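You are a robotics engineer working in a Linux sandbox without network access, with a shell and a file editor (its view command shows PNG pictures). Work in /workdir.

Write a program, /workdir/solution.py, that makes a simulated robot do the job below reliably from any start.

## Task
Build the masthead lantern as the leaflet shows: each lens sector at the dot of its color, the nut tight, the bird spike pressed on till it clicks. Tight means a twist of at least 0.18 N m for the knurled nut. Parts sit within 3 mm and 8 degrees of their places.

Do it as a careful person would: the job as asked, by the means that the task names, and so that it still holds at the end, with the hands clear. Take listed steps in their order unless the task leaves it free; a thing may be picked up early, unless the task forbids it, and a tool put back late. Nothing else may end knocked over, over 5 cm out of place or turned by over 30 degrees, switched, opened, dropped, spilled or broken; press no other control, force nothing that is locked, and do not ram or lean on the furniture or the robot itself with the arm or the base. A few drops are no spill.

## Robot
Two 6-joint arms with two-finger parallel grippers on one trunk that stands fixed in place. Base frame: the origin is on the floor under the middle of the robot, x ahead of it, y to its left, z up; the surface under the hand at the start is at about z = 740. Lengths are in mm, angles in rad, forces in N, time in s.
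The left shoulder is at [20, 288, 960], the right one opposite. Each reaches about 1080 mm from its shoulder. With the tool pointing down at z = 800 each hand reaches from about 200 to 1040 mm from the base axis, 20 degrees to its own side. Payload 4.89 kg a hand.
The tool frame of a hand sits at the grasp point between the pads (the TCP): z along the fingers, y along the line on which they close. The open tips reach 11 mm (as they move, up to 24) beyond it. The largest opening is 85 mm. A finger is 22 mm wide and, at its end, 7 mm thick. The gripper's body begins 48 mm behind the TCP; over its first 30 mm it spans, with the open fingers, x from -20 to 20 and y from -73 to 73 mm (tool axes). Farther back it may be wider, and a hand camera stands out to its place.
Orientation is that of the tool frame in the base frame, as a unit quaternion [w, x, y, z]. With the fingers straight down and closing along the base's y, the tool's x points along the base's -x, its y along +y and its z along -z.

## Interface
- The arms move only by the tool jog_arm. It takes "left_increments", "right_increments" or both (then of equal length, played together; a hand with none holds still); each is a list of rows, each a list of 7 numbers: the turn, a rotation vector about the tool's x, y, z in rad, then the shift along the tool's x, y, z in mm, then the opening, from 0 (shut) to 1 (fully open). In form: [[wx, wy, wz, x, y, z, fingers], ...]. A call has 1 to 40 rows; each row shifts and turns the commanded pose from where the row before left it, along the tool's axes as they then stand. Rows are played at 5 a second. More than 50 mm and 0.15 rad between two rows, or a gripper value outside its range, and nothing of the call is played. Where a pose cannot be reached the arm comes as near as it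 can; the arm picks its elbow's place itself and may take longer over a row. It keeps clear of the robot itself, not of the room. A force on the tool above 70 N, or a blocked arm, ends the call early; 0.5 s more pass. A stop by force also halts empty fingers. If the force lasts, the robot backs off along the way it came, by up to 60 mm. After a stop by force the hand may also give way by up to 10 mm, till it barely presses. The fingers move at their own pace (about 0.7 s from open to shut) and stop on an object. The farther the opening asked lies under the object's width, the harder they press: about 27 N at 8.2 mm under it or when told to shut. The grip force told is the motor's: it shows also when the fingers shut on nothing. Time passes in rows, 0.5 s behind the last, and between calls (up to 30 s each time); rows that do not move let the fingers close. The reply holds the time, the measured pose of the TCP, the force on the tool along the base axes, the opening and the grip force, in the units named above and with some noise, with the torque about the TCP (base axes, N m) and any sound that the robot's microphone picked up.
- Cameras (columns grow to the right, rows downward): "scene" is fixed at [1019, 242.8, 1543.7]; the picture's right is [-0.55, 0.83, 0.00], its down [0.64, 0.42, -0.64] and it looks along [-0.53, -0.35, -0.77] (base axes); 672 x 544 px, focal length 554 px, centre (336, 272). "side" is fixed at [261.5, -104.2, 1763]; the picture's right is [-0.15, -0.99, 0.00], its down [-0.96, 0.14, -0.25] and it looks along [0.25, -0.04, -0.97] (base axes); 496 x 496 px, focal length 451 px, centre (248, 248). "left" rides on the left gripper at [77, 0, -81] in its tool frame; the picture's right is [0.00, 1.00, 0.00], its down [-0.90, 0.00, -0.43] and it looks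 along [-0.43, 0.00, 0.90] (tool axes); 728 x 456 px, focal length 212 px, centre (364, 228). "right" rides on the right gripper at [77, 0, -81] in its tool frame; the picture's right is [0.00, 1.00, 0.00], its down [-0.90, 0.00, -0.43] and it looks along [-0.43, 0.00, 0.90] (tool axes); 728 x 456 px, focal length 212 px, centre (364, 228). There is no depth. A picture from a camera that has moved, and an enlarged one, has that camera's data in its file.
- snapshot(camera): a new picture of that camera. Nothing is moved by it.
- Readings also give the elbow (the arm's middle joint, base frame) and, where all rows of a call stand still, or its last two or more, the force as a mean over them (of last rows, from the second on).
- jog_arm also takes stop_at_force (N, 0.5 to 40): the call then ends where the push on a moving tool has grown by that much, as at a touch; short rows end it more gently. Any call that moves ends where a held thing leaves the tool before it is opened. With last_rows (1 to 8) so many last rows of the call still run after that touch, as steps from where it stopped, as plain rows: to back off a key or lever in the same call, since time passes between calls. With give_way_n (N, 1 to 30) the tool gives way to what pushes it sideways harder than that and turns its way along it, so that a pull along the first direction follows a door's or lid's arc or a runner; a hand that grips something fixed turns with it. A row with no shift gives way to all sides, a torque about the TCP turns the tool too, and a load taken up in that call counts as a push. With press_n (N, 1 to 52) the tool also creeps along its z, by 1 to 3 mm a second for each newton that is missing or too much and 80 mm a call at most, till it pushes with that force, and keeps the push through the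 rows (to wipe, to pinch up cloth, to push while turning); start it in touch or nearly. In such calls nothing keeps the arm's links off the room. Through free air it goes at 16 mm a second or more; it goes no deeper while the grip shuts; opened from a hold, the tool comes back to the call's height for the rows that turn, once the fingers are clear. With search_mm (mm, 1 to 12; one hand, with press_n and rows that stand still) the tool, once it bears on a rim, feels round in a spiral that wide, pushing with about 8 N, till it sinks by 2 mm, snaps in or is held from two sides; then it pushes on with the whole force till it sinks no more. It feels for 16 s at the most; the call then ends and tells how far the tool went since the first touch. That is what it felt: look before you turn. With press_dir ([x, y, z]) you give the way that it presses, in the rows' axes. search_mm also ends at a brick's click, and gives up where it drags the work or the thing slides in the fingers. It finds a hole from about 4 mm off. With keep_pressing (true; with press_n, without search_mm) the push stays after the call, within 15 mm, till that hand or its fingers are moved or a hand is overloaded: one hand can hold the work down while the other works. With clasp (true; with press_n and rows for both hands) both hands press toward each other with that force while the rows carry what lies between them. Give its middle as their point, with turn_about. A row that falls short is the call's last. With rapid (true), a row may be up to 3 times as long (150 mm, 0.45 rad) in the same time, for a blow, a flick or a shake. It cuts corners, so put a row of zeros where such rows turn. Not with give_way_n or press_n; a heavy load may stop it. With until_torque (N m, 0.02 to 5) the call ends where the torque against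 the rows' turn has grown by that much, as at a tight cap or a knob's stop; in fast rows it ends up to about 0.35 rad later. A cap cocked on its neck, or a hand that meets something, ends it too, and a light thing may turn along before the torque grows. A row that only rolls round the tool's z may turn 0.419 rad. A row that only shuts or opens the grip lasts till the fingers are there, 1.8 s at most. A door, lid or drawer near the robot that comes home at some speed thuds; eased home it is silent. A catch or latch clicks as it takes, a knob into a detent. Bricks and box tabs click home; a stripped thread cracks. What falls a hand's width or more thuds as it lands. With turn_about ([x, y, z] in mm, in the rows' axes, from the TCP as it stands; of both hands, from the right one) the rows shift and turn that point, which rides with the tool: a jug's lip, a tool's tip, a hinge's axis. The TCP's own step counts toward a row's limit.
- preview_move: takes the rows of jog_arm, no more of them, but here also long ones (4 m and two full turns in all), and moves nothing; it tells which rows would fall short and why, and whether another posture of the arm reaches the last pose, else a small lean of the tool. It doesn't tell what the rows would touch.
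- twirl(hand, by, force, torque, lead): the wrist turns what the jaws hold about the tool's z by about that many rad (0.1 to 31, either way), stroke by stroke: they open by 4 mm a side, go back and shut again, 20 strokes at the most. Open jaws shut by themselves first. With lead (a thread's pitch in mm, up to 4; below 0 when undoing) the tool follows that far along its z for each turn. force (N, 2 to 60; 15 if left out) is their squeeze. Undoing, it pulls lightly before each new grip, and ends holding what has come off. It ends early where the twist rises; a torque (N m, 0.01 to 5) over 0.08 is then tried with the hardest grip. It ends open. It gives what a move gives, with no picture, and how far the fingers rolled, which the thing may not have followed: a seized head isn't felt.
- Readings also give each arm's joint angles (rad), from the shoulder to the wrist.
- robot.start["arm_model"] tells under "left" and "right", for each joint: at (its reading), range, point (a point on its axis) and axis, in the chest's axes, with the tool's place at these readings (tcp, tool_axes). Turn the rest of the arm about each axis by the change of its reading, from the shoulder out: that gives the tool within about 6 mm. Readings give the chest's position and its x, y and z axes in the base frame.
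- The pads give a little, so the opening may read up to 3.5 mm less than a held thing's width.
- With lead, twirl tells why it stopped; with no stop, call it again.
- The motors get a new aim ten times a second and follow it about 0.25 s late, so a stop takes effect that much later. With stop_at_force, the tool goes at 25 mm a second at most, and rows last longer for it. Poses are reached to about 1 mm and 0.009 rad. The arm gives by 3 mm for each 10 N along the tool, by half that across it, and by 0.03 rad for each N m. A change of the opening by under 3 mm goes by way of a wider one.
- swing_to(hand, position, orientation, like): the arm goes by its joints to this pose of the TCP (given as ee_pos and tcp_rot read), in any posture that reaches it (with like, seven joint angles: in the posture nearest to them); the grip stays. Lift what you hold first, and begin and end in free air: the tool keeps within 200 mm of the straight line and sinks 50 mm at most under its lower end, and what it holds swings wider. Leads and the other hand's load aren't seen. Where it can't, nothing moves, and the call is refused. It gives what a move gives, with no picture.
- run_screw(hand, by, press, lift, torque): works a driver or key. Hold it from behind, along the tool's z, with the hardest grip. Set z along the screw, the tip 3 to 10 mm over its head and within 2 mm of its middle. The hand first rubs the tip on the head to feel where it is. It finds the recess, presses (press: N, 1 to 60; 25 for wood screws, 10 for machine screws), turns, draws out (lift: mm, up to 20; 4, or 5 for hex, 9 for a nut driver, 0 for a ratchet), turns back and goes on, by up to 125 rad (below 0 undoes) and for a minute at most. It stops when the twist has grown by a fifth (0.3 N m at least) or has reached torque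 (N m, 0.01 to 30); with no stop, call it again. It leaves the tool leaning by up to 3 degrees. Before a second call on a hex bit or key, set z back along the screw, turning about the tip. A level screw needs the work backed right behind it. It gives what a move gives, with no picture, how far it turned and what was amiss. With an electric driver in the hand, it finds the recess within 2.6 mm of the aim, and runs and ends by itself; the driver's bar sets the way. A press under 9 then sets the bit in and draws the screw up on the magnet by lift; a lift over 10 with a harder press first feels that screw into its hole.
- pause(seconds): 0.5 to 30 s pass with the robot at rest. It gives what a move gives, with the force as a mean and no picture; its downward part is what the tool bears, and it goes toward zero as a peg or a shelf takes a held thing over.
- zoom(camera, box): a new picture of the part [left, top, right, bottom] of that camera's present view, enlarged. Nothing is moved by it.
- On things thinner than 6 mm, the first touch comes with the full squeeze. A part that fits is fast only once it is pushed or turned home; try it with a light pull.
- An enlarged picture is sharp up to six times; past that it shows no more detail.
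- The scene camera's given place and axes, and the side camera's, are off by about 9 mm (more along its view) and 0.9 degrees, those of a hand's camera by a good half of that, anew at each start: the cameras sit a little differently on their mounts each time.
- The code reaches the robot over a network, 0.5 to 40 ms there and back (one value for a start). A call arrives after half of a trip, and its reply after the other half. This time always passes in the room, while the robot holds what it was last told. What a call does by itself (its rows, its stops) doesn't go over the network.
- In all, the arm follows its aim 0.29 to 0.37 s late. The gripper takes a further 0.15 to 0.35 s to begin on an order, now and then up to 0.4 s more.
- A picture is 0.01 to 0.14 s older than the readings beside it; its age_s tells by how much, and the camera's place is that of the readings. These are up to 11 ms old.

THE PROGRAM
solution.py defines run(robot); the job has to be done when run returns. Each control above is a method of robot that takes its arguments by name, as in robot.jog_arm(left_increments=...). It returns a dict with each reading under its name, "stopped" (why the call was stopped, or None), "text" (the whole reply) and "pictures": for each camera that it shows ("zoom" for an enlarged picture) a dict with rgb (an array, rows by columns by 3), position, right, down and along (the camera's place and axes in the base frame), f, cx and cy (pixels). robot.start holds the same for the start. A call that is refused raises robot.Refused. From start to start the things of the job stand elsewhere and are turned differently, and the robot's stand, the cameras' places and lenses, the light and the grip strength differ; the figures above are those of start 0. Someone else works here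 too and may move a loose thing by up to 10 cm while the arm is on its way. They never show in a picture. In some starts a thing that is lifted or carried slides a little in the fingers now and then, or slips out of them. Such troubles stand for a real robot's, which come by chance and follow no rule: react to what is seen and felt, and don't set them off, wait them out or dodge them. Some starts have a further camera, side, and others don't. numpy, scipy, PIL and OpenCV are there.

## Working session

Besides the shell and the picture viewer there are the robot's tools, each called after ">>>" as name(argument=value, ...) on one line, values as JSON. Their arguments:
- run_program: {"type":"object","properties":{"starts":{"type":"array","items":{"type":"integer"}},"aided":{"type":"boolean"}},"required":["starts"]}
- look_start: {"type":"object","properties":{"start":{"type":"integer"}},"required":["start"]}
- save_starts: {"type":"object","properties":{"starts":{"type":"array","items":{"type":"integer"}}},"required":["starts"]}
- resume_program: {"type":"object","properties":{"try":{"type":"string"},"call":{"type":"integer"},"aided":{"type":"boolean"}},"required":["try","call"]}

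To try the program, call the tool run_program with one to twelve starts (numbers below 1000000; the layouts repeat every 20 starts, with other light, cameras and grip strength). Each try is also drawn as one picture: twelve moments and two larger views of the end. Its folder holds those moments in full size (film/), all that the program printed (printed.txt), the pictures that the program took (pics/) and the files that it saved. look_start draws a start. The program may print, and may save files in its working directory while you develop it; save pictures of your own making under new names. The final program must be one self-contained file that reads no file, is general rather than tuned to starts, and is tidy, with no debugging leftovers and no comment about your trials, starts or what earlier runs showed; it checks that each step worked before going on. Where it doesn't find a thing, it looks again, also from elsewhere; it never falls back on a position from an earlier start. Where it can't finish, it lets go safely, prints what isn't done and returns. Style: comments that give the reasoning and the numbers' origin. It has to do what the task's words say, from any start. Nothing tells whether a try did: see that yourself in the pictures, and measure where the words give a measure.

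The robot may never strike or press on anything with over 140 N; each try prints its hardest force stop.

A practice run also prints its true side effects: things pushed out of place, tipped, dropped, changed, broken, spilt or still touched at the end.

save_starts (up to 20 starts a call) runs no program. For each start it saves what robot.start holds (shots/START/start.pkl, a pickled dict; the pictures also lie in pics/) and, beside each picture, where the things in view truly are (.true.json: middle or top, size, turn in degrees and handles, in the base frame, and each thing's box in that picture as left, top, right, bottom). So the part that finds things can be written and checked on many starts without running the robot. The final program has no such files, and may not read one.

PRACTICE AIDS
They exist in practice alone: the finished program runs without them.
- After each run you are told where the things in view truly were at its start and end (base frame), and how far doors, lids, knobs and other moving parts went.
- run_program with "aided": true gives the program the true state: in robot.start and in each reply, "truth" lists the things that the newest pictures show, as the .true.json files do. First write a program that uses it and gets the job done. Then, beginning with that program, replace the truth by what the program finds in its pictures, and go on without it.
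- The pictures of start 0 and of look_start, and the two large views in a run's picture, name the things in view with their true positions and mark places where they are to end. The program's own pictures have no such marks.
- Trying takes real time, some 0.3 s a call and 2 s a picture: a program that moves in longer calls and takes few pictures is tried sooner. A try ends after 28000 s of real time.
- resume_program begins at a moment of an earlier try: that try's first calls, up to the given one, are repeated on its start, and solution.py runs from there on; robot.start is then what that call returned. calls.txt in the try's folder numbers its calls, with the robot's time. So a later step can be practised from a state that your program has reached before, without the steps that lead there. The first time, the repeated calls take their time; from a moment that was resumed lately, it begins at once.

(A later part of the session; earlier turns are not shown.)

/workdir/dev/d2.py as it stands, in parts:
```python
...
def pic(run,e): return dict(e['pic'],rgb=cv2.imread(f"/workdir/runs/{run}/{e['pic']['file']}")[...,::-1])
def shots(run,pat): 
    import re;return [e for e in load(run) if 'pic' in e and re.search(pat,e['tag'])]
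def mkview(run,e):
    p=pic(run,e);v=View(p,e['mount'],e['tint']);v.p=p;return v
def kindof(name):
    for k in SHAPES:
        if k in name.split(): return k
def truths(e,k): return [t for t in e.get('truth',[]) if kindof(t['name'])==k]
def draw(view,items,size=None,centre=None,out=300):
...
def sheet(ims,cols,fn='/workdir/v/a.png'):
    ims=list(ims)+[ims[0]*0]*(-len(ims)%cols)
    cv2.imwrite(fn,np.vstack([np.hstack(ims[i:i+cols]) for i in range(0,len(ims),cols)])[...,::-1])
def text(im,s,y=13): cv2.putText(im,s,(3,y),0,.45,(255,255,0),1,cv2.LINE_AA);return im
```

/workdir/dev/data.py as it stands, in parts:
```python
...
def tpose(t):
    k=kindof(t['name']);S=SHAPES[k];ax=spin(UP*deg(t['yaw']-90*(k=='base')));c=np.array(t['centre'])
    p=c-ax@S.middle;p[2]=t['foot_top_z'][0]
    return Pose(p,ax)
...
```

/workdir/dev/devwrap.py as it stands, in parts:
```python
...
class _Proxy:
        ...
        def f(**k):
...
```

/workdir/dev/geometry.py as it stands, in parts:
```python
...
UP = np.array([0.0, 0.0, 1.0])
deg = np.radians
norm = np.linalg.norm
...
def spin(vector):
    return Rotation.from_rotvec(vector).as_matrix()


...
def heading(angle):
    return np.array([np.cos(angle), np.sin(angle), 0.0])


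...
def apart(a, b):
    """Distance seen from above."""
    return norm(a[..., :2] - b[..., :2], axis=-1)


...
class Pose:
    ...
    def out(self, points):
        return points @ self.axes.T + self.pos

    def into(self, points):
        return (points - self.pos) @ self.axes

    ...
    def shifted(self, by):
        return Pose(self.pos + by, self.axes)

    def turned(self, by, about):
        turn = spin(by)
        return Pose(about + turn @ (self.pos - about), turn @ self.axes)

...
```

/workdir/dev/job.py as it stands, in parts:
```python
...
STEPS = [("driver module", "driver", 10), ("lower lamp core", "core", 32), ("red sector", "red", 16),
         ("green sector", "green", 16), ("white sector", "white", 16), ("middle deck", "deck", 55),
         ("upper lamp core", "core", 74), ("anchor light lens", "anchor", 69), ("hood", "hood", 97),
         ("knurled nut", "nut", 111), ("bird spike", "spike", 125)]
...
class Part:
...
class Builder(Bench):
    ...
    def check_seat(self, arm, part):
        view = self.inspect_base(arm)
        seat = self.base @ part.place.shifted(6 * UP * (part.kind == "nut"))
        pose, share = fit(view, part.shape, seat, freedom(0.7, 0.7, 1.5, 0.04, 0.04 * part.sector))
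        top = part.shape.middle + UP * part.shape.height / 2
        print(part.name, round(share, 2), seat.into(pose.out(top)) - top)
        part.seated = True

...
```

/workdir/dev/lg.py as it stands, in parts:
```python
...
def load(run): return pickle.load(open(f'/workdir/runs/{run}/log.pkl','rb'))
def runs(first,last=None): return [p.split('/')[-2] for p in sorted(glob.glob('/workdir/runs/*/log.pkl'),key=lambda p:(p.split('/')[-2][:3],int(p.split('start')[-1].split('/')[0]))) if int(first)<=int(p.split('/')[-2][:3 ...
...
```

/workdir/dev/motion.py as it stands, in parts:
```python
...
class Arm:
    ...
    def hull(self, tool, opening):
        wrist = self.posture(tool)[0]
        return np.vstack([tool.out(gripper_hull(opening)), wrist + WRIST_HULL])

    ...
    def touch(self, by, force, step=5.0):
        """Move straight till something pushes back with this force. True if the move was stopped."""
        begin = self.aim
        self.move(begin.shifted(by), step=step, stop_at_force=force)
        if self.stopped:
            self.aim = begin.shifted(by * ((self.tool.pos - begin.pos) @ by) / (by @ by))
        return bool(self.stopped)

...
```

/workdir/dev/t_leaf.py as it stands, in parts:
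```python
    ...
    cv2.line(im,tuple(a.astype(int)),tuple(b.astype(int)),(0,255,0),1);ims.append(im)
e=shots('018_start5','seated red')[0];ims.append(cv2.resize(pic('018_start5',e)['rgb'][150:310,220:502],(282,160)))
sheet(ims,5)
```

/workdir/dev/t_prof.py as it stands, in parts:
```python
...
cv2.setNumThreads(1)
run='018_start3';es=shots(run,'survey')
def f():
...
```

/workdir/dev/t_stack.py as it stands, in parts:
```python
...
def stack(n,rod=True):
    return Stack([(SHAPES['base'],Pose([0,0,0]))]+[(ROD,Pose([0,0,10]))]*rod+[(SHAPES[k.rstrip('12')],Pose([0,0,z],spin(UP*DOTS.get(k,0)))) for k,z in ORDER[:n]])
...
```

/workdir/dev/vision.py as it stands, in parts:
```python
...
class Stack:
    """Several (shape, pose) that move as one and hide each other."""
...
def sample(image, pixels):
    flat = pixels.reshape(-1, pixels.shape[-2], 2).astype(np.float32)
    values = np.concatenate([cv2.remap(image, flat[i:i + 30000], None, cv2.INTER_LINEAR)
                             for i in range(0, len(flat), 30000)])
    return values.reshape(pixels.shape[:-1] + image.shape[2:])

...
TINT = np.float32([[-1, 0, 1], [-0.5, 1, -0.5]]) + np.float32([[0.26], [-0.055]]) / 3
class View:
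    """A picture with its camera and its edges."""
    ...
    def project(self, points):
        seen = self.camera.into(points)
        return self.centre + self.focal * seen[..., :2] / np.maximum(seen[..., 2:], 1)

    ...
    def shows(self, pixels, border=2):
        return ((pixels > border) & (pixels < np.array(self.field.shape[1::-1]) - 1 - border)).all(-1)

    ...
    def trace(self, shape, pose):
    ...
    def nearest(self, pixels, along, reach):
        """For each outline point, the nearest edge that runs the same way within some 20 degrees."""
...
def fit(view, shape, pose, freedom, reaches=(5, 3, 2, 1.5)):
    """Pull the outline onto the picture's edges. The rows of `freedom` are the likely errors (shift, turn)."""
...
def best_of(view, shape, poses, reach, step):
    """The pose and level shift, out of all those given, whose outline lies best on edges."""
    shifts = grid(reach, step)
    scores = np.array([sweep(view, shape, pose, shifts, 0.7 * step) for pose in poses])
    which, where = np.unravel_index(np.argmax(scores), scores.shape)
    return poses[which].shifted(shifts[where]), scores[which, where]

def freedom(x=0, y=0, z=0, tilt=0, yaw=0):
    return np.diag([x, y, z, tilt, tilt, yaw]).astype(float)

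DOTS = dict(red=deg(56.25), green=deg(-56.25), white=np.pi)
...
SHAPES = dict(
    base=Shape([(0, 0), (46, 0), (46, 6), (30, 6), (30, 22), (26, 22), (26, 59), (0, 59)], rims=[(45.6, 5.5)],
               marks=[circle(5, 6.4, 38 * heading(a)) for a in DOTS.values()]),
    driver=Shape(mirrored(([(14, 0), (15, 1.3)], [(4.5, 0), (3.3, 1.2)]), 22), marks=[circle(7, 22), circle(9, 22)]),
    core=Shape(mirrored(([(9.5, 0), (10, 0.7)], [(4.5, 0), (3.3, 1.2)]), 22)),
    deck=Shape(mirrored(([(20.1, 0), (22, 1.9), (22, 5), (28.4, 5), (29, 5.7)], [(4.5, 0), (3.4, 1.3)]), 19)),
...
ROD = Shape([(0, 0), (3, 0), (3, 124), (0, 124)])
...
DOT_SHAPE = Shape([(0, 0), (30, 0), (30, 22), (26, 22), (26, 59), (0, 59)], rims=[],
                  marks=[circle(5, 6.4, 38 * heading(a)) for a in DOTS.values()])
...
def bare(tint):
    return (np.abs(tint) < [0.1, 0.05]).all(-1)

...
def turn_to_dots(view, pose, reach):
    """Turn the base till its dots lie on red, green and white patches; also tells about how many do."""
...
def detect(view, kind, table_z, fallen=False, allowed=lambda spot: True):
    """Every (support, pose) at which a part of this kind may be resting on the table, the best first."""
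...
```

View /workdir/v/a.png

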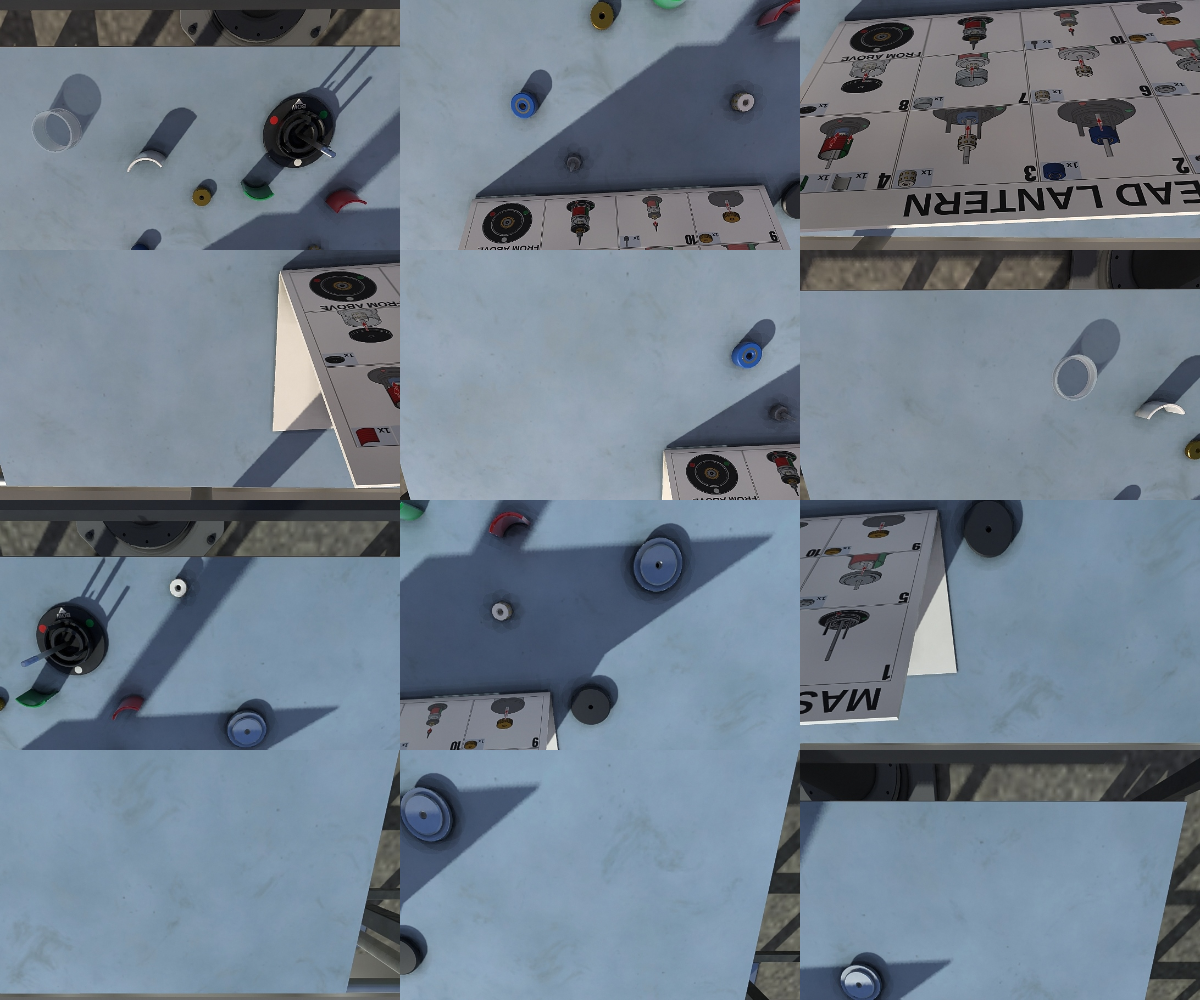

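```bash
cd /workdir/dev; cat > t_map2.py <<'E'
from d2 import *
import sys,json,glob
from multiprocessing import Pool
RUNS=['016_start1','016_start2']+[f'018_start{s}' for s in (0,3,4,5,6,7,8,9,10,11,12,13)]+['021_start21','021_start24','021_start30','021_start32']
MOUNT=pickle.load(open('/workdir/dev/mounts.pkl','rb')) if 0 else None
import pickle
MOUNT=pickle.load(open('/workdir/dev/mounts.pkl','rb'))
def views(run):
    S=[e for e in load(run) if 'pic' in e and 'survey' in e['tag'] and 'side' in e][:12];out=[]
    for side in('left','right'):
        P=[pic(run,e) for e in S if e['side']==side]
        t=np.vstack([np.log(p["rgb"][::6, ::6].reshape(-1, 3) + np.float32(12)) @ TINT.T for p in P]);m=np.median(t,0);m=np.median(t[bare(t-m)],0)
        if run<'019': mount=MOUNT.get((run,side),[np.zeros(6)])[0]
        else: mount=[e['mount'] for e in load(run) if 'pic' in e and e['side']==side][-1] 
        for p in P: v=View(p,mount,m);v.p=p;out.append(v)
    return out
def leaf(run):
    for e in load(run):
        for t in e.get('truth',[]):
            if t['name']=='leaflet': return t
def one(run):
    V=views(run);cells=np.stack(np.meshgrid(np.arange(450,1000,4),np.arange(-700,701,4),indexing='ij'),-1);cells=np.dstack([cells,np.full(cells.shape[:2],740.)])
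    n=np.zeros(cells.shape[:2]);c=n.copy();d=n.copy()
    for v in V:
        px=v.project(cells);s=v.shows(px);t=sample(v.tint,px);n+=s;c+=s&~bare(t);d+=s&~bare(t)&~((t[...,0]>0)&(abs(t[...,1])<.06))
    im=(np.dstack([(c>0)*.5+.0,(d>0)*.5+.5*((d==n)&(n>0)),(n==0)*.4])*255).astype('u1')
    L=leaf(run)
    if L:
        nn=heading(deg(L['yaw']+90));e=np.cross(UP,nn);pts=[np.array(L['centre'])+a*96.5*nn+b*210*e for a,b in((-1,-1),(-1,1),(1,1),(1,-1))]
        cv2.polylines(im,[np.array([[(p[1]+700)/4,(p[0]-450)/4] for p in pts]).round().astype('i4')],True,(255,255,255),1)
    return text(im,run)
if __name__=='__main__':
    with Pool(2) as p: sheet(p.map(one,RUNS),3)
    for n in range(20):
        T=[t for f in glob.glob(f'/workdir/shots/{n}/**/*.true.json',recursive=True) for j in [json.load(open(f))] for t in (j if isinstance(j,list) else list(j.values())[-1])]
        L=[t for t in T if t['name']=='leaflet']
        if not L: print(n,None);continue
        L=L[0];nn=heading(deg(L['yaw']+90));e=np.cross(UP,nn)
        g=[(round(float(np.hypot(max(0,abs(q@nn)-96.5),max(0,abs(q@e)-210)))-t['size'][0]/2),kindof(t['name'])) for t in T if t['name']!='leaflet' for q in [np.array(t['centre'])-L['centre']]]
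        print(n,L['centre'],L['yaw'],L['size'],sorted(set(g))[:2])
E
python t_map2.py
```

```text
0 None
1 [849.0, 76.0, 873.0] -99.0 [420.0, 193.0, 265.0] [(40, 'nut'), (57, 'spike')]
2 [760.0, -37.0, 873.0] -91.0 [420.0, 193.0, 265.0] [(37, 'hood'), (74, 'spike')]
3 [880.0, -26.0, 873.0] -89.0 [420.0, 193.0, 265.0] [(24, 'spike'), (39, 'driver')]
4 [703.0, -71.0, 873.0] -87.0 [420.0, 193.0, 265.0] [(39, 'hood'), (46, 'nut')]
5 [867.0, 79.0, 873.0] -102.0 [420.0, 193.0, 265.0] [(38, 'nut'), (74, 'driver')]
6 [798.0, 205.0, 873.0] -93.0 [420.0, 193.0, 265.0] [(96, 'hood'), (150, 'nut')]
7 [831.0, -178.0, 873.0] -95.0 [420.0, 193.0, 265.0] [(111, 'nut'), (116, 'spike')]
8 [744.0, 131.0, 873.0] -86.0 [420.0, 193.0, 265.0] [(67, 'nut'), (99, 'base')]
9 [848.0, -41.0, 873.0] -92.0 [420.0, 193.0, 265.0] [(79, 'driver'), (91, 'spike')]
10 [824.0, -42.0, 873.0] -88.0 [420.0, 193.0, 265.0] [(58, 'anchor'), (60, 'core')]
11 [842.0, 76.0, 873.0] -82.0 [420.0, 193.0, 265.0] [(36, 'spike'), (42, 'hood')]
12 [701.0, -127.0, 873.0] -87.0 [420.0, 193.0, 265.0] [(28, 'hood'), (39, 'spike')]
13 [899.0, -1.0, 873.0] -80.0 [420.0, 193.0, 265.0] [(107, 'deck'), (120, 'base')]
14 [760.0, -2.0, 873.0] -97.0 [420.0, 193.0, 265.0] [(87, 'hood'), (198, 'core')]
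15 [777.0, 112.0, 873.0] -98.0 [420.0, 193.0, 265.0] [(40, 'base'), (177, 'core')]
16 [746.0, 33.0, 873.0] -92.0 [420.0, 193.0, 265.0] [(98, 'spike'), (117, 'base')]
17 [770.0, -66.0, 873.0] -89.0 [420.0, 193.0, 265.0] [(84, 'base'), (111, 'nut')]
18 [761.0, 54.0, 873.0] -86.0 [420.0, 193.0, 265.0] [(89, 'spike'), (95, 'base')]
19 None
```

View /workdir/v/a.png

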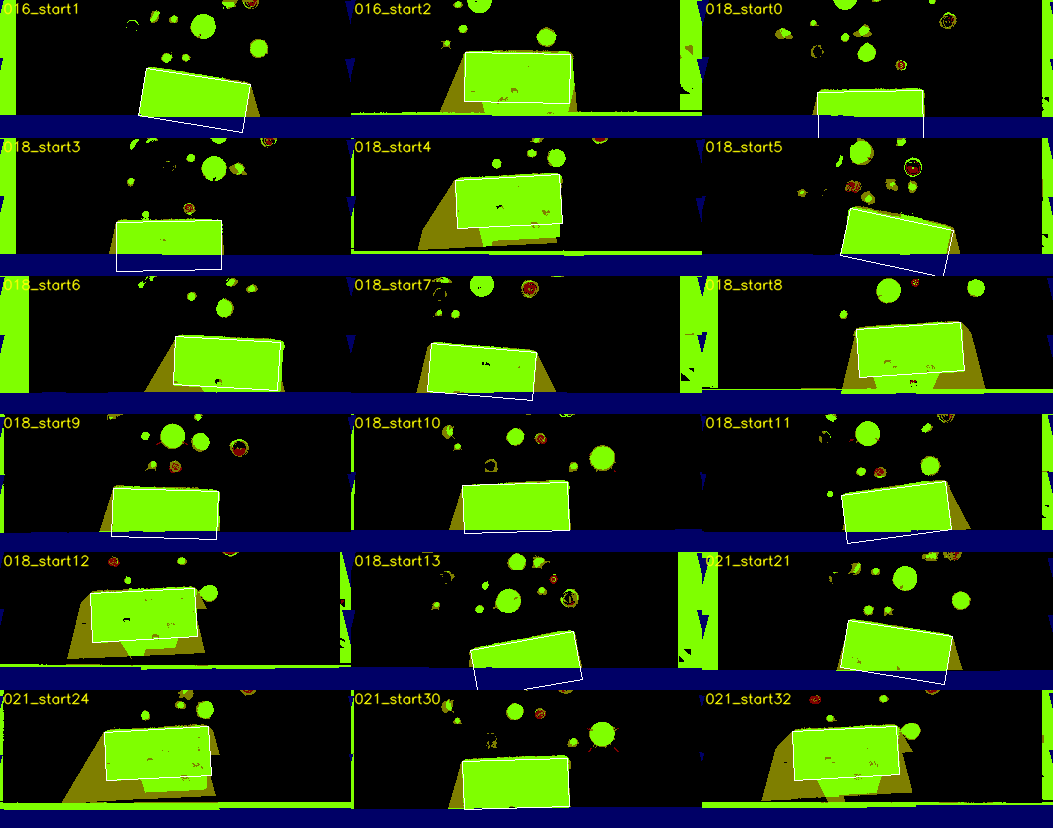

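```bash
cd /workdir/dev; python - <<'E'
from lg import *
for run in ['018_start3','018_start5','018_start8','018_start12']:
    for e in load(run):
        if e['tag'].startswith('place spike') and e['call']!='zoom' and ('stop_at_force' in e.get('args',{}) or e['call']=='note') or e['call']=='twirl':
            s=[x for x in('left','right') if any(x in str(y) for y in list(e.get('args',{}))+list(e.get('args',{}).values()))]
            print(run,e['call'],s and (e[s[0]+'_ee_pos'],e[s[0]+'_force'],e[s[0]+'_torque']),e['msg'][:230])
    print(set(k for e in load(run) for k in e)) if run.endswith('12') else 0
import collections
c=collections.Counter()
for run in runs(16,21):
    for e in load(run):
        for m in re.findall(r'heard[^|]*',e['msg']): c[(re.sub(r'[\d.]+','#',m),e['tag'].split('/')[0][:22])]+=1
print(c.most_common(25))
E
```

```text
018_start3 twirl ([569.9, 155.1, 882.0], [0.3, 0.1, -0.3], [0.02, 0.03, 0.0]) fingers rolled: 18.326 | strokes: 7
018_start3 twirl ([570.0, 155.0, 879.4], [-0.6, 0.5, -0.1], [0.01, 0.01, 0.0]) fingers rolled: 15.708 | strokes: 6
018_start3 twirl ([570.1, 154.5, 878.7], [0.9, -0.3, -0.3], [0.0, 0.04, -0.01]) fingers rolled: 4.398 | strokes: 4 | stopped: the twist at the wrist rose to the torque asked for
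018_start3 jog_arm ([569.8, 154.8, 892.2], [-0.2, 0.0, 1.0], [-0.01, -0.03, -0.04]) right joints allow a turn about the tool's z of: [2.269, -3.665] | heard: snap | stopped in row 2 (right hand): the force on the tool changed by as much as was asked; the commanded pose now lies on the row's line, as far along as 
018_start3 note [] bottom 125.0226518312486 [-0.2  0.   1. ]
018_start12 twirl ([301.1, -21.4, 884.5], [0.6, -0.7, -0.3], [0.0, -0.02, 0.01]) fingers rolled: 18.326 | strokes: 7
018_start12 twirl ([299.3, -22.9, 887.3], [0.1, -0.3, 0.3], [-0.02, -0.01, 0.01]) fingers rolled: 15.708 | strokes: 6
018_start12 twirl ([299.3, -22.8, 887.8], [0.4, 0.2, 1.5], [0.0, 0.04, -0.01]) fingers rolled: 15.708 | strokes: 6
018_start12 twirl ([298.3, -23.3, 892.5], [0.6, -0.2, -0.2], [-0.04, 0.01, 0.03]) fingers rolled: 13.666 | strokes: 7
018_start12 jog_arm ([294.0, -24.3, 895.5], [-0.6, 0.7, -0.3], [-0.04, 0.01, -0.02]) right joints allow a turn about the tool's z of: [2.269, -3.665] | stopped in row 2 (right hand): the force on the tool changed by as much as was asked; the commanded pose now lies on the row's line, as far along as the tool got
018_start12 note [] bottom 128.32265183124855 [-0.6  0.7 -0.3]
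018_start12 jog_arm ([294.2, -24.1, 890.2], [-3.2, 0.1, 1.8], [0.02, 0.02, -0.01]) right joints allow a turn about the tool's z of: [2.269, -3.665]
018_start12 note [] bottom 123.0226518312486 [-3.2  0.1  1.8]
{'right_ee_pos', 'left_torque', 'left_finger_force', "left joints allow a turn about the tool's z of", 'axes', '3.50 times; it has an f, cx and cy of its own', 'strokes', 'tag', 'stopped in row 2 (right hand)', 'left_ee_pos', 'right_width', 'width', 'stopped in row 1 (right hand)', 'side', 'right_force', 'args', 'right_elbow', 'truth', 'pos', 'right_mean force', 'stopped in row 2 (left hand)', 'left_still pressing with', "right joints allow a turn about the tool's z of", 't', 'chest position', 'right_finger_force', 'right_torque', 'chest axes', '2.00 times; it has an f, cx and cy of its own', 'left_elbow', 'fingers rolled', 'left_joint angles', 'call', 'left_mean force', 'left_tcp_rot', 'left_force', 'msg', 'right_tcp_rot', 'left hand out of reach, approached as far as the arm can', 'left_width', '3.00 times; it has an f, cx and cy of its own', 'stopped', 'right_joint angles', '4.00 times; it has an f, cx and cy of its own', 'pic'}
[(('heard: snap ', 'place spike'), 3), (('heard: thud', 'place core2'), 2), (('heard: thud', 'place core1'), 1), (('heard: thud, thud', 'place red'), 1), (('heard: thud ', 'carry white'), 1), (('heard: thud', 'place deck'), 1), (('heard: snap', 'place spike'), 1), (('heard: thud ', 'green:lower_into_groov'), 1)]
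```

```bash
cd /workdir/dev; cat > t_tb.py <<'E'
from d2 import *
from multiprocessing import Pool
import sys
P=[Part(*s) for s in STEPS]
def nseated(e):
    b=np.array(truths(e,'base')[0]['centre']);out=[]
    for p in P:
        if any(apart(np.array(t['centre']),b)<30 and abs(t['centre'][2]-740-p.seat-p.shape.height/2)<7 for t in truths(e,p.kind)): out.append(p)
    return out
def one(run):
    out=[];ims=[]
    for e in shots(run,'track_base'):
        if not truths(e,'base'): continue
        v=mkview(run,e);t=truths(e,'base')[0];T=Pose([*t['centre'][:2],740],spin(UP*deg(t['yaw']-90)))
        k=e['tag'].split(':')[0];idx=[i for i,p in enumerate(P) if p.kind==k]
        i=idx[0] if len(idx)==1 or not any(p.kind=='red' for p in nseated(e)) and not any(p.kind=='deck' for p in nseated(e)) else idx[1]
        chk='check' in e['tag'];S=P[:i+chk]
        stack=Stack([(SHAPES['base'],Pose(0*UP)),(ROD,Pose(10*UP))]+[(p.shape,p.place) for p in S if not p.sector])
        B,s=fit(v,stack,T,freedom(2,2,yaw=.05));B,_=fit(v,DOT_SHAPE,B,freedom(.7,.7,yaw=.03),(3,2,1.5))
        pts,px,al=v.trace(stack,B);f=v.nearest(px,al,1.5)[0];low=pts[:,2]<748
        r=f"{k[:3]}{'*' if chk else ' '}{f.mean():.2f}/{f[low].mean():.2f}/{turn_to_dots(v,B,deg(4))[1]:.1f}"
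        if chk and not P[i].sector:
            p=P[i];seat=B@p.place;zs=np.arange(0,134-p.seat,1.)
            Q,sc=best_of(v,p.shape,[seat.shifted(z*UP) for z in zs],0,1);Q2,sh=fit(v,p.shape,Q,freedom(.5,.5,1,.02))
            r+=f"[z{Q2.pos[2]-seat.pos[2]:.1f} {sh:.2f}]"
        out.append(r)
    return run+' '+' '.join(out)
if __name__=='__main__':
    with Pool(2) as p: print('\n'.join(p.map(one,runs(sys.argv[1]))))
E
python t_tb.py 21
```

```text
021_start21 dri 0.73/0.90/2.5 dri*0.83/0.87/2.6[z1.3 0.59] cor 0.74/0.84/2.5 cor*0.79/0.87/2.6[z1.2 0.50] red 0.59/0.71/2.6 red*0.46/0.47/2.6 gre 0.65/0.69/2.7 gre*0.83/0.88/2.7 whi 0.81/0.83/2.8 whi*0.77/0.82/2.8 dec 0.62/0.77/2.1 dec*0.73/0.71/2.8[z0.0 0.73] cor 0.72/0.77/2.8 cor*0.62/0.73/2.6[z0.3 0.64] anc 0.60/0.78/2.7 anc*0.56/0.32/2.6[z-0.4 0.78] hoo 0.48/0.88/2.7 hoo*0.70/0.86/1.9[z-0.3 0.88] hoo*0.68/0.82/2.0[z-0.2 0.88] hoo*0.69/0.86/2.0[z-0.0 0.85]
021_start24 dri 0.72/0.84/2.6 dri*0.78/0.83/2.7[z0.1 0.80] cor 0.78/0.82/2.6 cor*0.85/0.88/2.7[z1.3 0.57] red 0.73/0.81/2.7 red*0.84/0.84/2.7 gre 0.60/0.65/2.7 gre*0.75/0.75/2.7 whi 0.59/0.64/2.8 whi*0.73/0.71/2.7 dec 0.63/0.84/2.4 dec*0.79/0.80/2.8[z0.2 0.78] cor 0.79/0.84/2.8 cor*0.70/0.80/2.6[z1.0 0.68] anc 0.65/0.84/2.5 anc*0.59/0.84/2.4[z0.2 0.79] hoo 0.43/0.82/2.6 hoo*0.72/0.81/2.0[z-0.0 0.82] hoo*0.79/0.80/1.2[z-0.1 0.83] hoo*0.79/0.84/1.2[z-0.1 0.83]
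021_start30 dri 0.81/0.88/2.6 dri*0.82/0.85/2.7[z0.1 0.76] cor 0.82/0.84/2.7 cor*0.80/0.83/2.7[z1.3 0.66] red 0.90/0.94/2.7 red*0.87/0.91/2.2 gre 0.53/0.50/2.6
021_start32 dri 0.71/0.82/2.6 dri*0.77/0.81/2.6[z0.9 0.75] cor 0.77/0.81/2.6 cor*0.68/0.67/2.7[z-0.4 0.59] red 0.88/0.91/2.8 red*0.86/0.88/2.0 gre 0.64/0.70/2.6 gre*0.79/0.80/2.7 whi 0.63/0.66/2.7 whi*0.67/0.66/2.7 dec 0.63/0.83/2.6 dec*0.83/0.82/2.4[z-0.0 0.79] cor 0.81/0.80/2.3 cor*0.80/0.85/2.4[z0.2 0.57] anc 0.76/0.80/2.3 anc*0.53/0.66/2.5[z0.5 0.78]
```

```bash
cd /workdir/dev; cat > t_seat2.py <<'E'
from d2 import *
from multiprocessing import Pool
import pickle
MOUNT=pickle.load(open('/workdir/dev/mounts.pkl','rb'))
RUNS=['016_start1','016_start2']+[f'018_start{s}' for s in (0,3,4,5,6,7,8,9,10,11,12,13)]+runs(21)
P=[Part(*s) for s in STEPS]
def one(run):
    out=[]
    for e in shots(run,'^seated (red|green|white)|^(red|green|white):check_seat.*track'):
        if 'side' not in e or not truths(e,'base'): continue
        name=e['tag'].split()[1] if run<'019' else e['tag'].split(':')[0]
        if run<'019':
            if (run,e['side']) not in MOUNT: continue
            e=dict(e,mount=MOUNT[run,e['side']][0],tint=np.zeros(2,'f4'))
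        v=mkview(run,e);t=truths(e,'base')[0];T=Pose([*t['centre'][:2],740],spin(UP*deg(t['yaw']-90)))
        stack=Stack([(SHAPES['base'],Pose(0*UP)),(ROD,Pose(10*UP))]+[(p.shape,p.place) for p in P[:2]])
        B,s=fit(v,stack,T,freedom(2,2,yaw=.05));B,_=fit(v,DOT_SHAPE,B,freedom(.7,.7,yaw=.03),(3,2,1.5))
        for p in P[2:3+list(DOTS).index(name)]:
            if not truths(e,p.kind): continue
            t=truths(e,p.kind)[0];seat=B@p.place
            if apart(np.array(t['centre']),B.pos)>45: continue
            S=p.shape
            poses=[seat.turned(seat.axes[:,1]*l,seat.out(np.array([25.,0,0]))) for l in deg(np.arange(0,33,2))]
            Q,sc=best_of(v,S,poses,0,1);Q,sh=fit(v,S,Q,freedom(.7,.7,.5,.04,.04))
            top=S.hull[S.hull[:,2]>43];off=norm(Q.out(top)-seat.out(top),axis=1).max()
            pts,px,al=v.trace(S,Q);f=v.nearest(px,al,1.5)[0];hi=Q.into(pts)[:,2]>40
            bad=t['tilt']>3 or t['foot_top_z'][0]>757.5
            out.append((bad,run[4:],name[0]+p.kind[0],t['tilt'],t['foot_top_z'][0]-740,round(off,1),round(sh,2),round(f[hi].mean(),2),draw(v,[(S,Q)],45,B.pos+50*UP,200)))
    return out
if __name__=='__main__':
    with Pool(2) as p: R=sum(p.map(one,RUNS),[])
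    G=[r for r in R if not r[0]];print(len(G),'good: off',np.percentile([r[5] for r in G],[50,90,100]),'sup',np.percentile([r[6] for r in G],[0,5,10,50]),'top',np.percentile([r[7] for r in G],[0,5,10,50]))
    odd=[r for r in R if r[0]]+[r for r in G if r[5]>2 or r[7]<.5]
    for r in odd: print(*r[:8])
    sheet([text(r[8],f'{r[0]} {r[2]} t{r[3]} o{r[5]} s{r[7]}') for r in odd[:36]],6)
E
python t_seat2.py
```

```text
78 good: off [0.8  1.33 3.1 ] sup [0.43 0.51 0.54 0.69] top [0.46 0.55 0.59 0.75]
True start1 ww 5 19.0 3.9 0.24 0.27
True start2 rr 13 15.0 9.9 0.71 0.62
True start2 gr 21 15.0 15.2 0.73 0.8
True start2 wr 21 15.0 14.8 0.64 0.51
True start0 gg 7 19.0 24.9 0.42 0.43
True start0 wg 9 21.0 4.4 0.35 0.31
True start7 rr 20 15.0 14.6 0.56 0.52
True start7 gr 20 15.0 13.8 0.46 0.54
True start7 wr 20 15.0 1.3 0.42 0.29
True start9 rr 21 14.0 17.4 0.46 0.43
True start9 gr 20 15.0 14.5 0.59 0.72
True start9 wr 20 15.0 15.6 0.62 0.82
True start21 gg 20 15.0 15.1 0.49 0.46
True start21 wg 20 15.0 14.3 0.54 0.46
True start32 gg 20 15.0 16.2 0.56 0.56
True start32 wg 20 15.0 15.3 0.55 0.67
False start4 gg 0 16.0 3.1 0.58 0.54
False start21 ww 0 16.0 0.7 0.45 0.46
```

View /workdir/v/a.png

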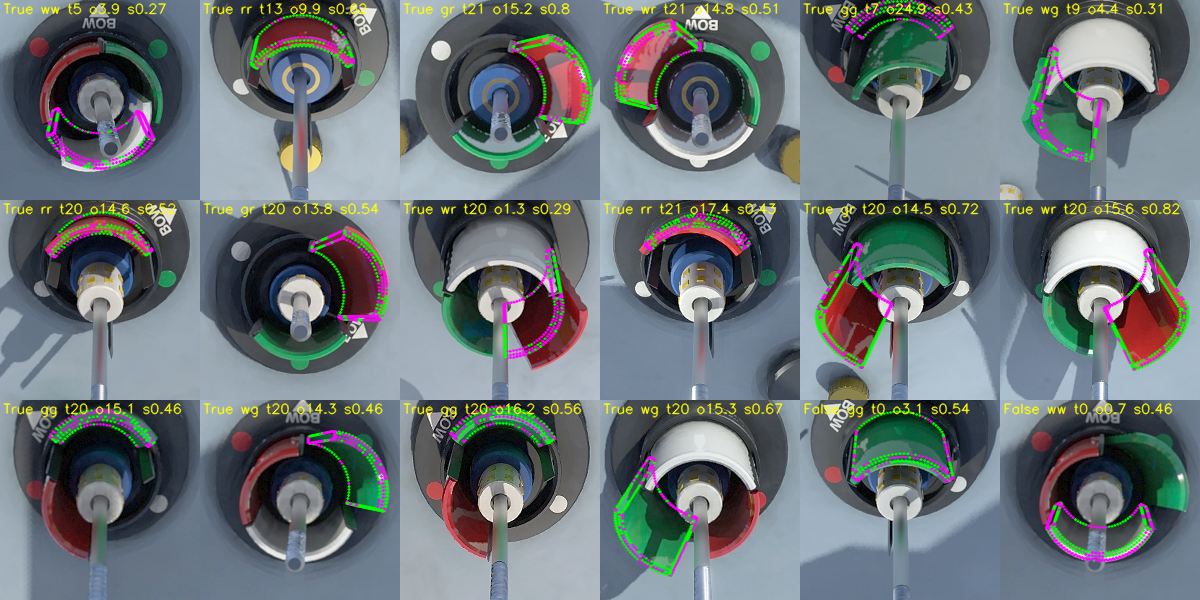

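```bash
cd /workdir/dev; python lg.py 021_start30 300 400 '^N' | cut -c1-200 | head -14; python - <<'E'
from d2 import *
run='021_start30';ims=[]
S=shots(run,'^green:.*(search|pick)')[1:5]
for e in S:
    v=mkview(run,e);t=truths(e,'green')[0];c=np.array(t['centre']);print(e['tag'],t)
    f=detect(v,'green',740,True)
    for s,p in f[:2]: ims.append(text(draw(v,[(SHAPES['green'],p)],45,c,300),f'{s:.2f} {p.axes[2].round(1)}'))
sheet(ims,4)
E
```

```text
308.4 green:hover_o #track_base True [625.3 303.2 740. ] y-13.6 zz1.00
308.4 green:hover_o #measure_hold [-4.16 -0.29 66.05] off -0.20 [625.7 303.6 887.3] y-71.1 zz1.00
312.6 green: The green sector slipped from the fingers.
321.0 green:search #detect green 0.58 [625.8 201.8 766. ] y87.4 zz0.00; 0.42 [635.4 240.5 725.7] y78.9 zz0.00
321.0 green: #plan left [626. 214. 764.] [87. 45.] False
326.4 green:pick #detect green 0.40 [627.5 200.1 766. ] y87.1 zz0.00
331.3 green:pick/search #detect green 0.76 [630.8 245.6 725.7] y86.3 zz0.00; 0.66 [626.8 201.8 766. ] y86.1 zz0.00
331.3 green: #plan left [629. 217. 766.] [86. 30.] False
336.7 green:pick #detect green 0.44 [624.3 227.6 740. ] y-80.6 zz1.00; 0.40 [629.9 200.9 766. ] y91.3 zz0.00
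341.4 green:pick/search #detect green 0.82 [631.1 245.7 725.7] y86.6 zz0.00; 0.68 [626.9 201.8 766. ] y86.3 zz0.00
341.4 green: #plan left [629. 217. 766.] [87. 30.] False
346.9 green:pick #detect green 0.44 [630.1 200.3 766. ] y91.3 zz0.00; 0.39 [625.1 226.9 740. ] y-84.2 zz1.00
351.6 green:pick/search #detect green 0.79 [631.3 245.7 725.7] y86.5 zz0.00; 0.69 [626.9 201.9 766. ] y86.1 zz0.00
351.6 green: #plan left [630. 217. 766.] [86. 30.] False
green:pick/search/wide_views/look_from_above {'name': 'green lens sector', 'centre': [387.0, -109.0, 762.0], 'size': [12.0, 41.0, 44.0], 'yaw': 126.0, 'tilt': 0, 'foot_top_z': [740.0, 784.0]}
green:pick {'name': 'green lens sector', 'centre': [387.0, -109.0, 762.0], 'size': [12.0, 41.0, 44.0], 'yaw': 126.0, 'tilt': 0, 'foot_top_z': [740.0, 784.0]}
green:search/wide_views/look_from_above {'name': 'green lens sector', 'centre': [629.0, 224.0, 746.0], 'size': [12.0, 41.0, 44.0], 'yaw': -4.0, 'tilt': 90, 'foot_top_z': [737.0, 755.0]}
green:pick {'name': 'green lens sector', 'centre': [629.0, 224.0, 746.0], 'size': [12.0, 41.0, 44.0], 'yaw': -4.0, 'tilt': 90, 'foot_top_z': [737.0, 755.0]}
```

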